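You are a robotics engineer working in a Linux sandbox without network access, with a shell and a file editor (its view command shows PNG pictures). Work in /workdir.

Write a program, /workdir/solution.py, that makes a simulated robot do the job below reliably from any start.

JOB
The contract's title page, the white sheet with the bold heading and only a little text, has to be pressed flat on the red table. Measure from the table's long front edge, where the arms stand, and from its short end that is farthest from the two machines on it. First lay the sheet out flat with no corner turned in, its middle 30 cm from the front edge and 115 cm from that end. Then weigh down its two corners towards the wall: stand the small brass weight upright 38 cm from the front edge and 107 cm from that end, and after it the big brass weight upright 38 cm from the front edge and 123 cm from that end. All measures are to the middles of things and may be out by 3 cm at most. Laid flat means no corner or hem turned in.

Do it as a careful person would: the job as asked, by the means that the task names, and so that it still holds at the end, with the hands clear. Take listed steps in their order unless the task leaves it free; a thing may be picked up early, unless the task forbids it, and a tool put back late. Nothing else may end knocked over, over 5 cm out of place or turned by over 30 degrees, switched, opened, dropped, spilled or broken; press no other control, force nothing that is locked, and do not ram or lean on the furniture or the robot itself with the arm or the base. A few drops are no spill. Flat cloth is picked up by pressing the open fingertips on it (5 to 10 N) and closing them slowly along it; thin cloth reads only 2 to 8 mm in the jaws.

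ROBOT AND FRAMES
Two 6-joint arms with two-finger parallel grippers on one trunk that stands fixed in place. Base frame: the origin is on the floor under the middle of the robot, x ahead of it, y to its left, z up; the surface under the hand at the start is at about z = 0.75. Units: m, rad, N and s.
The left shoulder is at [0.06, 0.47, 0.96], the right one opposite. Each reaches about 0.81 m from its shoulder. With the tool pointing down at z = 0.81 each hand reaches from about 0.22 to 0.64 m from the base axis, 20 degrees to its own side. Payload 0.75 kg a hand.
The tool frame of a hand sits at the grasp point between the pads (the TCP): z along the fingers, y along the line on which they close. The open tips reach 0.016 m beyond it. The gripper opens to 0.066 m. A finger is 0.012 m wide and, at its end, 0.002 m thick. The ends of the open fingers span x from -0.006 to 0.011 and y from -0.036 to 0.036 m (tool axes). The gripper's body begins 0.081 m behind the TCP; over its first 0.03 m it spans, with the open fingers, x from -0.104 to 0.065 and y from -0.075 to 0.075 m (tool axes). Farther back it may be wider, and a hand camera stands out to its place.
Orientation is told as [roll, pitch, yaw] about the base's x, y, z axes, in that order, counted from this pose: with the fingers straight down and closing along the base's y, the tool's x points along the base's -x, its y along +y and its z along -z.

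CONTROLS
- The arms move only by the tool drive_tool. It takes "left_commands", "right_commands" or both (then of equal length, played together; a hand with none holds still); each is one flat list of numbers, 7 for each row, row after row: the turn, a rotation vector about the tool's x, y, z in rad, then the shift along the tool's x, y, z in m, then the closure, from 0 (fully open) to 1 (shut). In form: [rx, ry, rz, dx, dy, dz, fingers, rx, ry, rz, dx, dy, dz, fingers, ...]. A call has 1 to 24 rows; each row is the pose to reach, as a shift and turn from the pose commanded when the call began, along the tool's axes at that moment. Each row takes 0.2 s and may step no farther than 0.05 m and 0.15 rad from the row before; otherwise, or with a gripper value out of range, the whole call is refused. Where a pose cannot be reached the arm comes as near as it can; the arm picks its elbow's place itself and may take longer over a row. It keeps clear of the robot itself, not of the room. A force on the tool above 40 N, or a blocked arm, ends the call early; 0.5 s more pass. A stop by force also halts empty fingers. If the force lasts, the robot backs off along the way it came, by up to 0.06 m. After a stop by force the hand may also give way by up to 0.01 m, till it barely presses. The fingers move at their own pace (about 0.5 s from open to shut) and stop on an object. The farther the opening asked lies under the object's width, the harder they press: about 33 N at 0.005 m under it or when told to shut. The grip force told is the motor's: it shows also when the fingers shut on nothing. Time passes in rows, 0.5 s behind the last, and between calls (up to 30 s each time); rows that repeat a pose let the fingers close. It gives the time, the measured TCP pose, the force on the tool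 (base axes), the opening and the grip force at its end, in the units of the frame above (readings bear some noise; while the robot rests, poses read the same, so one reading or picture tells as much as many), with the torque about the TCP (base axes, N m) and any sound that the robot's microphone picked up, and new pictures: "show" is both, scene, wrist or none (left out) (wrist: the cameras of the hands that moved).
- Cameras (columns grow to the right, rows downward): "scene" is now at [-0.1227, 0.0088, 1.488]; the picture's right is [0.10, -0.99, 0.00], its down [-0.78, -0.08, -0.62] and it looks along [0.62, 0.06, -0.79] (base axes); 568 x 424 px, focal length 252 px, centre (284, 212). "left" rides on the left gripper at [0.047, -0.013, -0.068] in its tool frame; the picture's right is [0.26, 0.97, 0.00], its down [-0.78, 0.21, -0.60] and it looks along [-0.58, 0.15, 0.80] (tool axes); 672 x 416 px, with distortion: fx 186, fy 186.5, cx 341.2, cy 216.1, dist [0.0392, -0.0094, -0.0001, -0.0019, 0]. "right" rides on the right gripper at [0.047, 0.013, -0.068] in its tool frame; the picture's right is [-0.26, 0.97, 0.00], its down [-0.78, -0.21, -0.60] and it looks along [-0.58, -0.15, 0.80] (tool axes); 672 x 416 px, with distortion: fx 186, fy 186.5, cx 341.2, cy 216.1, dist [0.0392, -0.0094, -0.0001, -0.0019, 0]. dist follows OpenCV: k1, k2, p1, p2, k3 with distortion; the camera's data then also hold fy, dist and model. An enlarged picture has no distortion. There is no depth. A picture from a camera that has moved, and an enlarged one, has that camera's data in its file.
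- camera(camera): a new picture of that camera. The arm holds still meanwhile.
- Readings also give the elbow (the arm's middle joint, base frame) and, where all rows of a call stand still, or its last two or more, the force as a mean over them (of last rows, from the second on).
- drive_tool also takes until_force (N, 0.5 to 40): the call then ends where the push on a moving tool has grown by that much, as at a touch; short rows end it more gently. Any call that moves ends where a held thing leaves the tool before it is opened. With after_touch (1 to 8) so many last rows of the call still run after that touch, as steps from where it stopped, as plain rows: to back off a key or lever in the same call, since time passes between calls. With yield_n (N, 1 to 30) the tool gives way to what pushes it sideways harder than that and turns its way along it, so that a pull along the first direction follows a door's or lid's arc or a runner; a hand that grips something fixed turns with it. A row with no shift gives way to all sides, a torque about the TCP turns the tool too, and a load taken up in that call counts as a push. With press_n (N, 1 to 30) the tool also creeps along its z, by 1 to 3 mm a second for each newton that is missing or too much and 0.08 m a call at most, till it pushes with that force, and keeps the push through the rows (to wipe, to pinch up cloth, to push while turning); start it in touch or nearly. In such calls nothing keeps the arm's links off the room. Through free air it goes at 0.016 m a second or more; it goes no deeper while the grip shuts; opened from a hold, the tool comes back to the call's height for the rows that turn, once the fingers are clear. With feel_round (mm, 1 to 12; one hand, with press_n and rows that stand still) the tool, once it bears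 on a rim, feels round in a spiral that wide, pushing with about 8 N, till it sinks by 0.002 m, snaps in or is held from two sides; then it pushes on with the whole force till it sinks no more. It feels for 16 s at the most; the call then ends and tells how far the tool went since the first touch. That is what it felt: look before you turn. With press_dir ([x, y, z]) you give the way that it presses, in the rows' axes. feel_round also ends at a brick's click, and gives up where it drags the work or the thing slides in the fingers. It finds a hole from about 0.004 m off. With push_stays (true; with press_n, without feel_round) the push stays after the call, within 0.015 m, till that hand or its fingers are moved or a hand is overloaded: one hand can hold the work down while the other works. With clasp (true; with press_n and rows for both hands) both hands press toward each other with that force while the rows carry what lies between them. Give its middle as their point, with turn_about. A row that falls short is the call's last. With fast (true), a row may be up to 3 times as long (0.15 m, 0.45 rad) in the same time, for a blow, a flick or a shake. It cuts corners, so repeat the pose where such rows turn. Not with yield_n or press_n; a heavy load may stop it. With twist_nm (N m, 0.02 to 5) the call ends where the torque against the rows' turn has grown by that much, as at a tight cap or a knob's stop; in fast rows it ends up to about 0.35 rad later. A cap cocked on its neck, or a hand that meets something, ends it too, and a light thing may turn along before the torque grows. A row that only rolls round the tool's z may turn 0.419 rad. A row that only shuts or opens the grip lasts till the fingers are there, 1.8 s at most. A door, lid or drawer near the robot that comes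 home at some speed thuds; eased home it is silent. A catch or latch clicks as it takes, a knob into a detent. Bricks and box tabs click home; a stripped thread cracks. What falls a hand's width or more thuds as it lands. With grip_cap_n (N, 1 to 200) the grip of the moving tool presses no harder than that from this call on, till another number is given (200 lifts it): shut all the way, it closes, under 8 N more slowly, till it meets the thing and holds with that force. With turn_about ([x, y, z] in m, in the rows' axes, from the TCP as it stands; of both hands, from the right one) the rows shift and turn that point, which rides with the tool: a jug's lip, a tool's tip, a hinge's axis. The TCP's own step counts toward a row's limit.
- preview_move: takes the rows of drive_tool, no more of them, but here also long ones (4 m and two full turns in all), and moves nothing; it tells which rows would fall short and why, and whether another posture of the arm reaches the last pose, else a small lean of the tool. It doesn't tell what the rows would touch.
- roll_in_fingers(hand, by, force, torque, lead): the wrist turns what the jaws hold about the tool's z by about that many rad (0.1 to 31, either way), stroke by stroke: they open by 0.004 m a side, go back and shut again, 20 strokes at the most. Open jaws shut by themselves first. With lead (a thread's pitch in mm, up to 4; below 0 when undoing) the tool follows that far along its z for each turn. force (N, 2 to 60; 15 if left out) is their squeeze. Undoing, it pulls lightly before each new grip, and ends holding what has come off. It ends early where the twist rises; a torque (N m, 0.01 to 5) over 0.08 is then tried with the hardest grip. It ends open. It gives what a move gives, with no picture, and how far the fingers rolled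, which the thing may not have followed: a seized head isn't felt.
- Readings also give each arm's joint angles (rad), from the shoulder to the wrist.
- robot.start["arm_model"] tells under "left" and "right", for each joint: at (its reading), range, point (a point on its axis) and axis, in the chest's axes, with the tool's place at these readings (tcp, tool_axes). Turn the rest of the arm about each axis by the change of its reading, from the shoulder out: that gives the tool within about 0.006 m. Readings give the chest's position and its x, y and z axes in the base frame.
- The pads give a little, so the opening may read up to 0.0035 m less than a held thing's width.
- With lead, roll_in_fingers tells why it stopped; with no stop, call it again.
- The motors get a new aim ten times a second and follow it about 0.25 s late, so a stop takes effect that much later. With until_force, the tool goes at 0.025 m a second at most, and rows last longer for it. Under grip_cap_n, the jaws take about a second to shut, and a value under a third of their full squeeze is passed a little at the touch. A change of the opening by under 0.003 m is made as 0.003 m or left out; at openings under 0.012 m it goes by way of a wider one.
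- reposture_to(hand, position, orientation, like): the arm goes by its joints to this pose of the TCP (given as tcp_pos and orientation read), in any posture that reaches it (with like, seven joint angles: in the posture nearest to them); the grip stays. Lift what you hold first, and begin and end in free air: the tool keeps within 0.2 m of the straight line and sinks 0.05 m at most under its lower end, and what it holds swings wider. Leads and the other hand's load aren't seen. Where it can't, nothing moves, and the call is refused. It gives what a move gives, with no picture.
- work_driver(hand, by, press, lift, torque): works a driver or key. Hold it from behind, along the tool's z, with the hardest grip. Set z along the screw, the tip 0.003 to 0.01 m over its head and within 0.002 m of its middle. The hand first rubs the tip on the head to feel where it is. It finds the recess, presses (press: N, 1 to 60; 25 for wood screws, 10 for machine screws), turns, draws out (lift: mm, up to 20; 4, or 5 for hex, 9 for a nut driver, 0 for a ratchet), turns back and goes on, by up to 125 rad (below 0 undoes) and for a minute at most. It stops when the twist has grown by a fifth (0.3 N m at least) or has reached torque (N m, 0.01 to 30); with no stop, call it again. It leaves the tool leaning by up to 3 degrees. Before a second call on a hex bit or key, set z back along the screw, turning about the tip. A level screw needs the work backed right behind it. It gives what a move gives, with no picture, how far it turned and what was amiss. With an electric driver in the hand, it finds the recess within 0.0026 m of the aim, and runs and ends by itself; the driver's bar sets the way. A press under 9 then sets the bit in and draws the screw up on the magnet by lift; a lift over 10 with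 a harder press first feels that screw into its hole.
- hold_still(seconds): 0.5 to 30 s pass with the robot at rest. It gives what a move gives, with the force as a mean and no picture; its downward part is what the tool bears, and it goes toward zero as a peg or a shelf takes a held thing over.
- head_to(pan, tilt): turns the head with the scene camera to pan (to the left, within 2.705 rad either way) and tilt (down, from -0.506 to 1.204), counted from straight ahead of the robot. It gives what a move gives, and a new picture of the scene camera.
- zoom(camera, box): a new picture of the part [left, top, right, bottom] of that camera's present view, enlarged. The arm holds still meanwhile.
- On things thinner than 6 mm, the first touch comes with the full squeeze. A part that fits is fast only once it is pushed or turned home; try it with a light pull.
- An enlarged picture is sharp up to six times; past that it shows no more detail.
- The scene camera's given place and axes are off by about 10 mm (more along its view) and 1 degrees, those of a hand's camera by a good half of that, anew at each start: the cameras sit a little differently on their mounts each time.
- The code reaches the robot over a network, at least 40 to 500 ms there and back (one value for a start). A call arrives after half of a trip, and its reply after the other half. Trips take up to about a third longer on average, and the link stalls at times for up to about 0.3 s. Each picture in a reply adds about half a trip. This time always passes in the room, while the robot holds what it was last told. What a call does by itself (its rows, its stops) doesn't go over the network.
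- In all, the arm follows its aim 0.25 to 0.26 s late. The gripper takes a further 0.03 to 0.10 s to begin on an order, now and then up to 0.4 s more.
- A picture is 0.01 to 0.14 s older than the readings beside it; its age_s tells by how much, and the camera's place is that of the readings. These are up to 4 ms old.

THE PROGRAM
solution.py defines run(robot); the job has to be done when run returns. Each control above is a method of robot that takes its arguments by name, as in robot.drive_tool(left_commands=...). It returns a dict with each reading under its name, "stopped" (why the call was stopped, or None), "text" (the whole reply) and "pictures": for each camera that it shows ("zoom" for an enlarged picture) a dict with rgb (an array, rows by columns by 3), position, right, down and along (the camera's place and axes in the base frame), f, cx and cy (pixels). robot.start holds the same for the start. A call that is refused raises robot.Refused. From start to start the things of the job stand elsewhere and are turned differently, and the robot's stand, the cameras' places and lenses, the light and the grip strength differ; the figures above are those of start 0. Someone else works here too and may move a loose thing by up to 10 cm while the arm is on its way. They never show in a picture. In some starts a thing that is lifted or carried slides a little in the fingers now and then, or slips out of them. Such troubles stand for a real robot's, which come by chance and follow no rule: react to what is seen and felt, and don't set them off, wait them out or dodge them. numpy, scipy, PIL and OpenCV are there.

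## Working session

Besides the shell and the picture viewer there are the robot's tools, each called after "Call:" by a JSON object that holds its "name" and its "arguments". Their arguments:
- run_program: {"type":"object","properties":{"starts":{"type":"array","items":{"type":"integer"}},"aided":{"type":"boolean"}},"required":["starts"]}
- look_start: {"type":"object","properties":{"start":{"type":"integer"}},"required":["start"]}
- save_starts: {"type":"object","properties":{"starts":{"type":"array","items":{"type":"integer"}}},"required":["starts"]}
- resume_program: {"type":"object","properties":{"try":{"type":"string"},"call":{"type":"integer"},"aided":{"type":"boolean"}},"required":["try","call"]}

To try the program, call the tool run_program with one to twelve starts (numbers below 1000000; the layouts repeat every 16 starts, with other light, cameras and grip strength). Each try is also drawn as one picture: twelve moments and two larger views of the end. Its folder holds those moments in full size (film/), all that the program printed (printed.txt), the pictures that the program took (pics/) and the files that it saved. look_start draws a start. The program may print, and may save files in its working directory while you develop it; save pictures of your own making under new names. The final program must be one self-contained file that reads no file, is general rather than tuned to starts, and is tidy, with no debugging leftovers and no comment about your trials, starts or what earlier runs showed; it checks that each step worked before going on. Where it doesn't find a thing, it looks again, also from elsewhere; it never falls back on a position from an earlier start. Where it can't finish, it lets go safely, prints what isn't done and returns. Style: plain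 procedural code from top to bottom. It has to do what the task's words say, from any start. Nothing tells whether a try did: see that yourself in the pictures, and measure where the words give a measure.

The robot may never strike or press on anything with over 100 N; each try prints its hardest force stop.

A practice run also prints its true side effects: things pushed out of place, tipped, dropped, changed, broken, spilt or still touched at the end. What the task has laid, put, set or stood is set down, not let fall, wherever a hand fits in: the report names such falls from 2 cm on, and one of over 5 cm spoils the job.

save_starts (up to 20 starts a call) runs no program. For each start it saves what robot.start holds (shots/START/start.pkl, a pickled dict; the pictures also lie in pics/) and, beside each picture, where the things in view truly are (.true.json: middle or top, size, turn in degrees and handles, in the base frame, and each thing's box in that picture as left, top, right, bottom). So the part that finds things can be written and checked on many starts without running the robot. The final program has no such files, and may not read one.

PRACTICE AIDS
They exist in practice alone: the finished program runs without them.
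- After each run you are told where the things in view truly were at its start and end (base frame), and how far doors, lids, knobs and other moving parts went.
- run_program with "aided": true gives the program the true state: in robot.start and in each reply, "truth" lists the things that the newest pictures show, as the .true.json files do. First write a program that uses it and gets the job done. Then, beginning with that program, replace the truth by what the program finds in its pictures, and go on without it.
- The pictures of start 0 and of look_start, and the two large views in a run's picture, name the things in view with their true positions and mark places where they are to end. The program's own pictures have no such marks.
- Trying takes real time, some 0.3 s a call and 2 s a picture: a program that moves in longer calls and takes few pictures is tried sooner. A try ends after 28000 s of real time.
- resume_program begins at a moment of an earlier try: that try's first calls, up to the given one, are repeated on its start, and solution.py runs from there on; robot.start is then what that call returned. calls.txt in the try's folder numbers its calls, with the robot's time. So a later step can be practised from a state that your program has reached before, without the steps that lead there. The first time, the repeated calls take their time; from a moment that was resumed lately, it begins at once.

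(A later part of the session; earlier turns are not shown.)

View /workdir/pics/ends030.png

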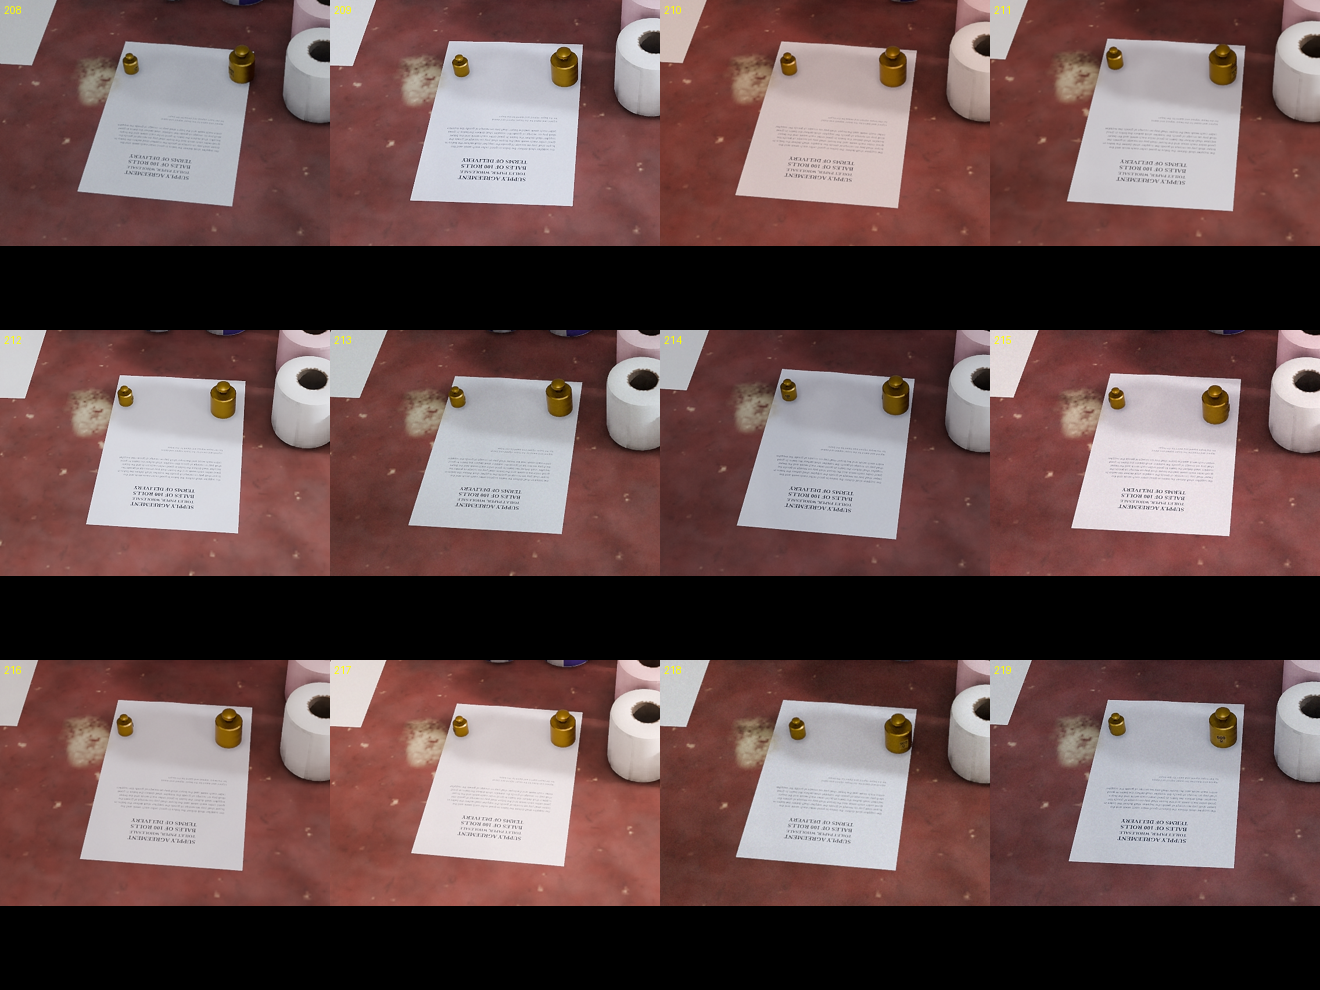

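Call:
{"name": "run_program", "arguments": {"starts": [220,221,222,223,301,302,306,317]}}

```text
start 220: the program ran to its end; ended at 332 s after 288 calls; force stops 0; side effects: none; picture: runs/031_start220/film.png
truly, at the start (base frame, m): title contract sheet middle [0.36, 0.39, 0.75], its own corners [[0.54, 0.367, 0.75], [0.442, 0.552, 0.75], [0.18, 0.413, 0.75], [0.278, 0.228, 0.75]], 100% lying open; hundred gram weight middle [0.239, 0.112, 0.767], turned -71.0 degrees; half kilo weight middle [0.231, -0.326, 0.779], turned -146.0 degrees; plain toilet roll middle [0.55, 0.01, 0.799], turned -150.0 degrees; plain toilet roll middle [0.54, -0.11, 0.799], turned 0.0 degrees; plain toilet roll middle [0.67, 0.005, 0.799], turned -80.0 degrees; plain toilet roll middle [0.66, -0.12, 0.799], turned 70.0 degrees
truly, at the end (base frame, m): title contract sheet middle [0.49, 0.215, 0.75], its own corners [[0.641, 0.114, 0.75], [0.635, 0.324, 0.75], [0.339, 0.316, 0.75], [0.344, 0.106, 0.75]], 100% lying open; hundred gram weight middle [0.574, 0.296, 0.767], turned -67.0 degrees; half kilo weight middle [0.573, 0.142, 0.779], turned -76.0 degrees; roll wrapper crank middle [0.596, -0.525, 0.923], turned to 0.0 degrees (shut 0.0, open 360.0); tissue strip middle [0.72, 0.515, 0.75], its own corners [[0.572, 0.461, 0.75], [0.872, 0.471, 0.75], [0.868, 0.569, 0.75], [0.568, 0.559, 0.75]], 100% lying open; middle contract sheet middle [0.456, 0.737, 0.751], its own corners [[0.42, 0.559, 0.751], [0.612, 0.644, 0.751], [0.492, 0.915, 0.75], [0.3, 0.83, 0.75]], 100% lying open; last contract sheet middle [0.462, 0.74, 0.75], its own corners [[0.455, 0.558, 0.75], [0.631, 0.673, 0.75], [0.469, 0.922, 0.75], [0.293, 0.807, 0.75]], 100%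 lying open; wrapped toilet roll middle [0.8, 0.39, 0.799], turned -40.0 degrees; banded twin pack middle [0.58, -0.675, 0.799], turned 0.0 degrees; roll wrapper turntable middle [0.64, -0.34, 0.807], turned to 0.0 degrees (shut 0.0, open 360.0); wrapped toilet roll middle [0.8, 0.27, 0.799], turned -65.0 degrees; banded twin pack middle [0.58, -0.79, 0.799], turned 0.0 degrees
truly, parts that move: roll wrapper turntable turns from 0 (shut) to 360 (open) degrees: 0 at the start, 0 to 0 on the way, 0 at the end; roll wrapper crank turns from 0 (shut) to 360 (open) degrees: 0 at the start, 0 to 0 on the way, 0 at the end
Done: the title page lies at its place under both weights.

start 221: the program ran to its end; ended at 372 s after 274 calls; force stops 0; side effects: none; picture: runs/031_start221/film.png
truly, at the start (base frame, m): title contract sheet middle [0.41, 0.34, 0.75], its own corners [[0.59, 0.317, 0.75], [0.492, 0.502, 0.75], [0.23, 0.363, 0.75], [0.328, 0.178, 0.75]], 100% lying open; hundred gram weight middle [0.354, 0.056, 0.767], turned -16.0 degrees; half kilo weight middle [0.338, -0.16, 0.779], turned -40.0 degrees; plain toilet roll middle [0.6, -0.04, 0.799], turned -150.0 degrees; plain toilet roll middle [0.59, -0.16, 0.799], turned 0.0 degrees
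truly, at the end (base frame, m): title contract sheet middle [0.543, 0.167, 0.75], its own corners [[0.689, 0.058, 0.75], [0.694, 0.268, 0.75], [0.397, 0.276, 0.75], [0.392, 0.066, 0.75]], 100% lying open; hundred gram weight middle [0.619, 0.241, 0.767], turned 22.0 degrees; half kilo weight middle [0.618, 0.085, 0.779], turned -17.0 degrees; middle contract sheet middle [0.506, 0.687, 0.751], its own corners [[0.47, 0.509, 0.751], [0.662, 0.594, 0.751], [0.542, 0.865, 0.75], [0.35, 0.78, 0.75]], 100% lying open; last contract sheet middle [0.512, 0.69, 0.75], its own corners [[0.505, 0.508, 0.75], [0.681, 0.623, 0.75], [0.519, 0.872, 0.75], [0.343, 0.757, 0.75]], 100% lying open; roll wrapper crank middle [0.646, -0.575, 0.923], turned to 0.0 degrees (shut 0.0, open 360.0); tissue strip middle [0.77, 0.465, 0.75], its own corners [[0.622, 0.411, 0.75], [0.922, 0.421, 0.75], [0.918, 0.519, 0.75], [0.618, 0.509, 0.75]], 100% lying open; wrapped toilet roll middle [0.85, 0.34, 0.799], turned -40.0 degrees; roll wrapper turntable middle [0.69, -0.39, 0.807], turned to 0.0 degrees (shut 0.0, open 360.0); banded twin pack middle [0.63, -0.725, 0.799], turned 0.0 degrees
truly, parts that move: roll wrapper turntable turns from 0 (shut) to 360 (open) degrees: 0 at the start, 0 to 0 on the way, 0 at the end; roll wrapper crank turns from 0 (shut) to 360 (open) degrees: 0 at the start, 0 to 0 on the way, 0 at the end
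Done: the title page lies at its place under both weights.

start 222: the program ran to its end; ended at 337 s after 296 calls; force stops 0; side effects: none; picture: runs/031_start222/film.png
truly, at the start (base frame, m): title contract sheet middle [0.36, 0.29, 0.75], its own corners [[0.54, 0.267, 0.75], [0.442, 0.452, 0.75], [0.18, 0.313, 0.75], [0.278, 0.128, 0.75]], 100% lying open; hundred gram weight middle [0.274, -0.033, 0.767], turned -129.0 degrees; half kilo weight middle [0.249, -0.332, 0.779], turned -72.0 degrees; plain toilet roll middle [0.55, -0.09, 0.799], turned -150.0 degrees; plain toilet roll middle [0.54, -0.21, 0.799], turned 0.0 degrees
truly, at the end (base frame, m): title contract sheet middle [0.493, 0.115, 0.75], its own corners [[0.643, 0.012, 0.75], [0.64, 0.222, 0.75], [0.343, 0.218, 0.75], [0.346, 0.008, 0.75]], 100% lying open; hundred gram weight middle [0.574, 0.196, 0.767], turned -141.0 degrees; half kilo weight middle [0.572, 0.037, 0.779], turned -16.0 degrees; last contract sheet middle [0.462, 0.64, 0.75], its own corners [[0.455, 0.458, 0.75], [0.631, 0.573, 0.75], [0.469, 0.822, 0.75], [0.293, 0.707, 0.75]], 100% lying open; middle contract sheet middle [0.456, 0.637, 0.751], its own corners [[0.42, 0.459, 0.751], [0.612, 0.544, 0.751], [0.492, 0.815, 0.75], [0.3, 0.73, 0.75]], 100% lying open; roll wrapper crank middle [0.596, -0.625, 0.923], turned to 0.0 degrees (shut 0.0, open 360.0); tissue strip middle [0.72, 0.415, 0.75], its own corners [[0.572, 0.361, 0.75], [0.872, 0.371, 0.75], [0.868, 0.469, 0.75], [0.568, 0.459, 0.75]], 100% lying open; roll wrapper turntable middle [0.64, -0.44, 0.807], turned to 0.0 degrees (shut 0.0, open 360.0); rucksack middle [0.685, 0.906, 0.967], turned 4.0 degrees; wrapped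 toilet roll middle [0.8, 0.29, 0.799], turned -40.0 degrees; plain toilet roll middle [0.54, -0.21, 0.799], turned 0.0 degrees; banded twin pack middle [0.58, -0.775, 0.799], turned 0.0 degrees
truly, parts that move: roll wrapper turntable turns from 0 (shut) to 360 (open) degrees: 0 at the start, 0 to 0 on the way, 0 at the end; roll wrapper crank turns from 0 (shut) to 360 (open) degrees: 0 at the start, 0 to 0 on the way, 0 at the end
Done: the title page lies at its place under both weights.

start 223: the program ran to its end; ended at 353 s after 324 calls; force stops 0; side effects: none; picture: runs/031_start223/film.png
truly, at the start (base frame, m): title contract sheet middle [0.36, 0.34, 0.75], its own corners [[0.54, 0.317, 0.75], [0.442, 0.502, 0.75], [0.18, 0.363, 0.75], [0.278, 0.178, 0.75]], 100% lying open; hundred gram weight middle [0.297, -0.03, 0.767], turned -96.0 degrees; half kilo weight middle [0.269, -0.178, 0.779], turned -136.0 degrees; plain toilet roll middle [0.55, -0.04, 0.799], turned -150.0 degrees; plain toilet roll middle [0.54, -0.16, 0.799], turned 0.0 degrees; plain toilet roll middle [0.67, -0.045, 0.799], turned -80.0 degrees; plain toilet roll middle [0.66, -0.17, 0.799], turned 70.0 degrees
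truly, at the end (base frame, m): title contract sheet middle [0.489, 0.16, 0.75], its own corners [[0.643, 0.063, 0.75], [0.632, 0.273, 0.75], [0.335, 0.257, 0.75], [0.346, 0.047, 0.75]], 100% lying open; hundred gram weight middle [0.576, 0.248, 0.767], turned -136.0 degrees; half kilo weight middle [0.574, 0.085, 0.779], turned -75.0 degrees; roll wrapper crank middle [0.596, -0.575, 0.923], turned to 0.0 degrees (shut 0.0, open 360.0); middle contract sheet middle [0.456, 0.687, 0.751], its own corners [[0.42, 0.509, 0.751], [0.612, 0.594, 0.751], [0.492, 0.865, 0.75], [0.3, 0.78, 0.75]], 100% lying open; last contract sheet middle [0.462, 0.69, 0.75], its own corners [[0.455, 0.508, 0.75], [0.631, 0.623, 0.75], [0.469, 0.872, 0.75], [0.293, 0.757, 0.75]], 100% lying open; tissue strip middle [0.72, 0.465, 0.75], its own corners [[0.572, 0.411, 0.75], [0.872, 0.421, 0.75], [0.868, 0.519, 0.75], [0.568, 0.509, 0.75]], 100% lying open; roll wrapper turntable middle [0.64, -0.39, 0.807], turned to 0.0 degrees (shut 0.0, open 360.0); wrapped toilet roll middle [0.8, 0.34, 0.799], turned -40.0 degrees; banded twin pack middle [0.58, -0.725, 0.799], turned 0.0 degrees; rucksack middle [0.685, 0.956, 0.967], turned 4.0 degrees; plain toilet roll middle [0.54, -0.16, 0.799], turned 0.0 degrees
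truly, parts that move: roll wrapper turntable turns from 0 (shut) to 360 (open) degrees: 0 at the start, 0 to 0 on the way, 0 at the end; roll wrapper crank turns from 0 (shut) to 360 (open) degrees: 0 at the start, 0 to 0 on the way, 0 at the end
The small weight could not be grasped where it was seen; looking again.
Done: the title page lies at its place under both weights.

start 301: the program ran to its end; ended at 257 s after 253 calls; force stops 0; side effects: none; picture: runs/031_start301/film.png
truly, at the start (base frame, m): title contract sheet middle [0.41, 0.34, 0.75], its own corners [[0.59, 0.317, 0.75], [0.492, 0.502, 0.75], [0.23, 0.363, 0.75], [0.328, 0.178, 0.75]], 100% lying open; hundred gram weight middle [0.354, 0.056, 0.767], turned -16.0 degrees; half kilo weight middle [0.338, -0.16, 0.779], turned -40.0 degrees; plain toilet roll middle [0.6, -0.04, 0.799], turned -150.0 degrees; plain toilet roll middle [0.59, -0.16, 0.799], turned 0.0 degrees; plain toilet roll middle [0.72, -0.045, 0.799], turned -80.0 degrees; plain toilet roll middle [0.71, -0.17, 0.799], turned 70.0 degrees
truly, at the end (base frame, m): title contract sheet middle [0.543, 0.162, 0.75], its own corners [[0.69, 0.056, 0.75], [0.692, 0.266, 0.75], [0.395, 0.269, 0.75], [0.393, 0.059, 0.75]], 100% lying open; hundred gram weight middle [0.624, 0.244, 0.767], turned 19.0 degrees; half kilo weight middle [0.616, 0.086, 0.779], turned -18.0 degrees; middle contract sheet middle [0.506, 0.687, 0.751], its own corners [[0.47, 0.509, 0.751], [0.662, 0.594, 0.751], [0.542, 0.865, 0.75], [0.35, 0.78, 0.75]], 100% lying open; last contract sheet middle [0.512, 0.69, 0.75], its own corners [[0.505, 0.508, 0.75], [0.681, 0.623, 0.75], [0.519, 0.872, 0.75], [0.343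, 0.757, 0.75]], 100% lying open; roll wrapper crank middle [0.646, -0.575, 0.923], turned to 0.0 degrees (shut 0.0, open 360.0); tissue strip middle [0.77, 0.465, 0.75], its own corners [[0.622, 0.411, 0.75], [0.922, 0.421, 0.75], [0.918, 0.519, 0.75], [0.618, 0.509, 0.75]], 100% lying open; wrapped toilet roll middle [0.85, 0.34, 0.799], turned -40.0 degrees; roll wrapper turntable middle [0.69, -0.39, 0.807], turned to 0.0 degrees (shut 0.0, open 360.0); banded twin pack middle [0.63, -0.725, 0.799], turned 0.0 degrees
truly, parts that move: roll wrapper turntable turns from 0 (shut) to 360 (open) degrees: 0 at the start, 0 to 0 on the way, 0 at the end; roll wrapper crank turns from 0 (shut) to 360 (open) degrees: 0 at the start, 0 to 0 on the way, 0 at the end
Done: the title page lies at its place under both weights.

start 302: the program ran to its end; ended at 340 s after 325 calls; force stops 0; side effects: none; picture: runs/031_start302/film.png
truly, at the start (base frame, m): title contract sheet middle [0.36, 0.29, 0.75], its own corners [[0.54, 0.267, 0.75], [0.442, 0.452, 0.75], [0.18, 0.313, 0.75], [0.278, 0.128, 0.75]], 100% lying open; hundred gram weight middle [0.274, -0.033, 0.767], turned -129.0 degrees; half kilo weight middle [0.249, -0.332, 0.779], turned -72.0 degrees; plain toilet roll middle [0.55, -0.09, 0.799], turned -150.0 degrees; plain toilet roll middle [0.54, -0.21, 0.799], turned 0.0 degrees; plain toilet roll middle [0.67, -0.095, 0.799], turned -80.0 degrees; plain toilet roll middle [0.66, -0.22, 0.799], turned 70.0 degrees
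truly, at the end (base frame, m): title contract sheet middle [0.493, 0.113, 0.75], its own corners [[0.64, 0.005, 0.75], [0.644, 0.215, 0.75], [0.347, 0.221, 0.75], [0.343, 0.011, 0.75]], 100% lying open; hundred gram weight middle [0.575, 0.195, 0.767], turned -140.0 degrees; half kilo weight middle [0.572, 0.039, 0.779], turned -17.0 degrees; last contract sheet middle [0.462, 0.64, 0.75], its own corners [[0.455, 0.458, 0.75], [0.631, 0.573, 0.75], [0.469, 0.822, 0.75], [0.293, 0.707, 0.75]], 100% lying open; middle contract sheet middle [0.456, 0.637, 0.751], its own corners [[0.42, 0.459, 0.751], [0.612, 0.544, 0.751], [0.492, 0.815, 0.75], [0.3, 0.73, 0.75]], 100% lying open; roll wrapper crank middle [0.596, -0.625, 0.923], turned to 0.0 degrees (shut 0.0, open 360.0); tissue strip middle [0.72, 0.415, 0.75], its own corners [[0.572, 0.361, 0.75], [0.872, 0.371, 0.75], [0.868, 0.469, 0.75], [0.568, 0.459, 0.75]], 100% lying open; roll wrapper turntable middle [0.64, -0.44, 0.807], turned to 0.0 degrees (shut 0.0, open 360.0); rucksack middle [0.685, 0.906, 0.967], turned 4.0 degrees; wrapped toilet roll middle [0.8, 0.29, 0.799], turned -40.0 degrees; plain toilet roll middle [0.54, -0.21, 0.799], turned 0.0 degrees; banded twin pack middle [0.58, -0.775, 0.799], turned 0.0 degrees
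truly, parts that move: roll wrapper turntable turns from 0 (shut) to 360 (open) degrees: 0 at the start, 0 to 0 on the way, 0 at the end; roll wrapper crank turns from 0 (shut) to 360 (open) degrees: 0 at the start, 0 to 0 on the way, 0 at the end
Setting the big weight down to take it anew: stopped in row 2 (right hand): the held thing left the tool; the commanded pose is now the measured one.
Done: the title page lies at its place under both weights.

start 306: the program ran to its end; ended at 505 s after 432 calls; force stops 0; side effects: none; picture: runs/031_start306/film.png
truly, at the start (base frame, m): title contract sheet middle [0.41, 0.34, 0.75], its own corners [[0.59, 0.317, 0.75], [0.492, 0.502, 0.75], [0.23, 0.363, 0.75], [0.328, 0.178, 0.75]], 100% lying open; hundred gram weight middle [0.299, 0.111, 0.767], turned 88.0 degrees; half kilo weight middle [0.274, -0.178, 0.779], turned 77.0 degrees; plain toilet roll middle [0.6, -0.04, 0.799], turned -150.0 degrees; plain toilet roll middle [0.59, -0.16, 0.799], turned 0.0 degrees; plain toilet roll middle [0.72, -0.045, 0.799], turned -80.0 degrees; plain toilet roll middle [0.71, -0.17, 0.799], turned 70.0 degrees
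truly, at the end (base frame, m): title contract sheet middle [0.547, 0.172, 0.75], its own corners [[0.7, 0.075, 0.75], [0.689, 0.285, 0.75], [0.393, 0.269, 0.75], [0.404, 0.059, 0.75]], 100% lying open; hundred gram weight middle [0.62, 0.245, 0.767], turned 90.0 degrees; half kilo weight middle [0.623, 0.088, 0.779], turned 105.0 degrees; middle contract sheet middle [0.506, 0.687, 0.751], its own corners [[0.47, 0.509, 0.751], [0.662, 0.594, 0.751], [0.542, 0.865, 0.75], [0.35, 0.78, 0.75]], 100% lying open; last contract sheet middle [0.512, 0.69, 0.75], its own corners [[0.505, 0.508, 0.75], [0.681, 0.623, 0.75], [0.519, 0.872, 0.75], [0.343, 0.757, 0.75]], 100% lying open; roll wrapper crank middle [0.646, -0.575, 0.923], turned to 0.0 degrees (shut 0.0, open 360.0); tissue strip middle [0.77, 0.465, 0.75], its own corners [[0.622, 0.411, 0.75], [0.922, 0.421, 0.75], [0.918, 0.519, 0.75], [0.618, 0.509, 0.75]], 100% lying open; wrapped toilet roll middle [0.85, 0.34, 0.799], turned -40.0 degrees; roll wrapper turntable middle [0.69, -0.39, 0.807], turned to 0.0 degrees (shut 0.0, open 360.0); banded twin pack middle [0.63, -0.725, 0.799], turned 0.0 degrees
truly, parts that move: roll wrapper turntable turns from 0 (shut) to 360 (open) degrees: 0 at the start, 0 to 0 on the way, 0 at the end; roll wrapper crank turns from 0 (shut) to 360 (open) degrees: 0 at the start, 0 to 0 on the way, 0 at the end
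The big weight could not be grasped where it was seen; looking again.
Done: the title page lies at its place under both weights.

start 317: the program ran to its end; ended at 307 s after 258 calls; force stops 0; side effects: none; picture: runs/031_start317/film.png
truly, at the start (base frame, m): title contract sheet middle [0.41, 0.34, 0.75], its own corners [[0.59, 0.317, 0.75], [0.492, 0.502, 0.75], [0.23, 0.363, 0.75], [0.328, 0.178, 0.75]], 100% lying open; hundred gram weight middle [0.354, 0.056, 0.767], turned -16.0 degrees; half kilo weight middle [0.338, -0.16, 0.779], turned -40.0 degrees; plain toilet roll middle [0.6, -0.04, 0.799], turned -150.0 degrees; plain toilet roll middle [0.59, -0.16, 0.799], turned 0.0 degrees
truly, at the end (base frame, m): title contract sheet middle [0.542, 0.165, 0.75], its own corners [[0.69, 0.059, 0.75], [0.692, 0.269, 0.75], [0.395, 0.271, 0.75], [0.393, 0.061, 0.75]], 100% lying open; hundred gram weight middle [0.622, 0.246, 0.767], turned 22.0 degrees; half kilo weight middle [0.617, 0.088, 0.779], turned -18.0 degrees; middle contract sheet middle [0.506, 0.687, 0.751], its own corners [[0.47, 0.509, 0.751], [0.662, 0.594, 0.751], [0.542, 0.865, 0.75], [0.35, 0.78, 0.75]], 100% lying open; last contract sheet middle [0.512, 0.69, 0.75], its own corners [[0.505, 0.508, 0.75], [0.681, 0.623, 0.75], [0.519, 0.872, 0.75], [0.343, 0.757, 0.75]], 100% lying open; roll wrapper crank middle [0.646, -0.575, 0.923], turned to 0.0 degrees (shut 0.0, open 360.0); tissue strip middle [0.77, 0.465, 0.75], its own corners [[0.622, 0.411, 0.75], [0.922, 0.421, 0.75], [0.918, 0.519, 0.75], [0.618, 0.509, 0.75]], 100% lying open; wrapped toilet roll middle [0.85, 0.34, 0.799], turned -40.0 degrees; roll wrapper turntable middle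 [0.69, -0.39, 0.807], turned to 0.0 degrees (shut 0.0, open 360.0); banded twin pack middle [0.63, -0.725, 0.799], turned 0.0 degrees
truly, parts that move: roll wrapper turntable turns from 0 (shut) to 360 (open) degrees: 0 at the start, 0 to 0 on the way, 0 at the end; roll wrapper crank turns from 0 (shut) to 360 (open) degrees: 0 at the start, 0 to 0 on the way, 0 at the end
Done: the title page lies at its place under both weights.
```

```bash
cd /workdir && md5sum solution.py runs/031_start317/solution.py runs/030_start208/solution.py && cat runs/03[01]_*/printed.txt | sed 's/stopped in row.*hand): //; s/ \(small\|big\) / /' | sort | uniq -c && python3 - <<'P'
import glob
from PIL import Image,ImageDraw
tiles=[]
for s in [220,221,222,223,301,302,306,317]:
    fs=sorted(glob.glob(f'/workdir/runs/031_start{s}/pics/*zoom*.png'))
    im=Image.open(fs[-1]).convert('RGB'); im.thumbnail((300,300)); ImageDraw.Draw(im).text((4,4),str(s),fill=(255,255,0)); tiles.append(im)
W=Image.new('RGB',(4*300,2*226))
for i,t in enumerate(tiles): W.paste(t,(i%4*300,i//4*226))
W.save('/workdir/pics/ends031.png')
P
```

```text
86aec03372dfabb3574740de6735e644  solution.py
86aec03372dfabb3574740de6735e644  runs/031_start317/solution.py
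86aec03372dfabb3574740de6735e644  runs/030_start208/solution.py
     20 Done: the title page lies at its place under both weights.
      5 Setting the weight down to take it anew: it shifted in the fingers or the arm fell short.
      5 Setting the weight down to take it anew: the held thing left the tool; the commanded pose is now the measured one.
      6 The weight could not be grasped where it was seen; looking again.
```

View /workdir/pics/ends031.png

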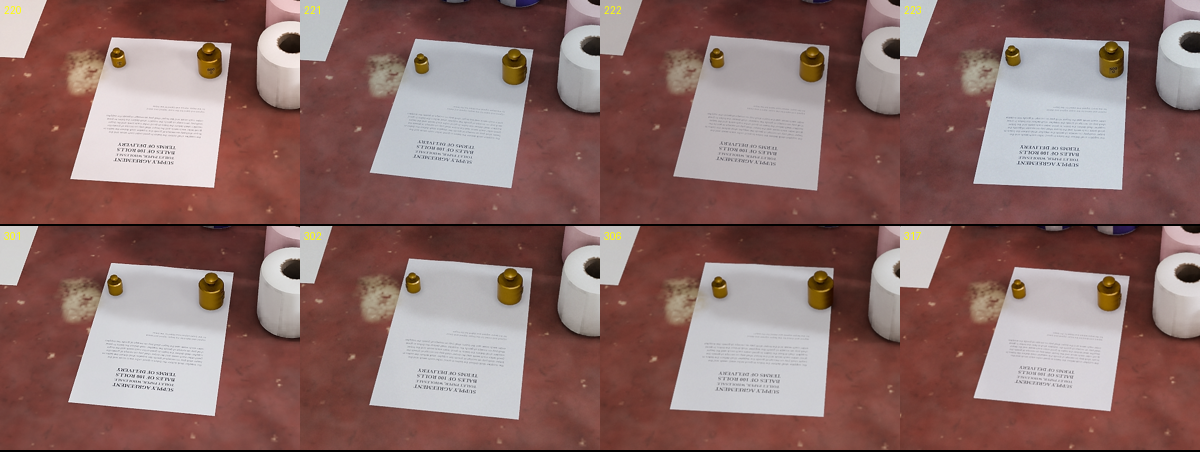

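```bash
cd /workdir && md5sum solution.py && python3 -c "import ast;ast.parse(open('solution.py').read());print('parses')" && grep -nE "DEBUG|open\(|imwrite|\.save\(|pickle|truth" solution.py | head
```

```text
86aec03372dfabb3574740de6735e644  solution.py
parses
```

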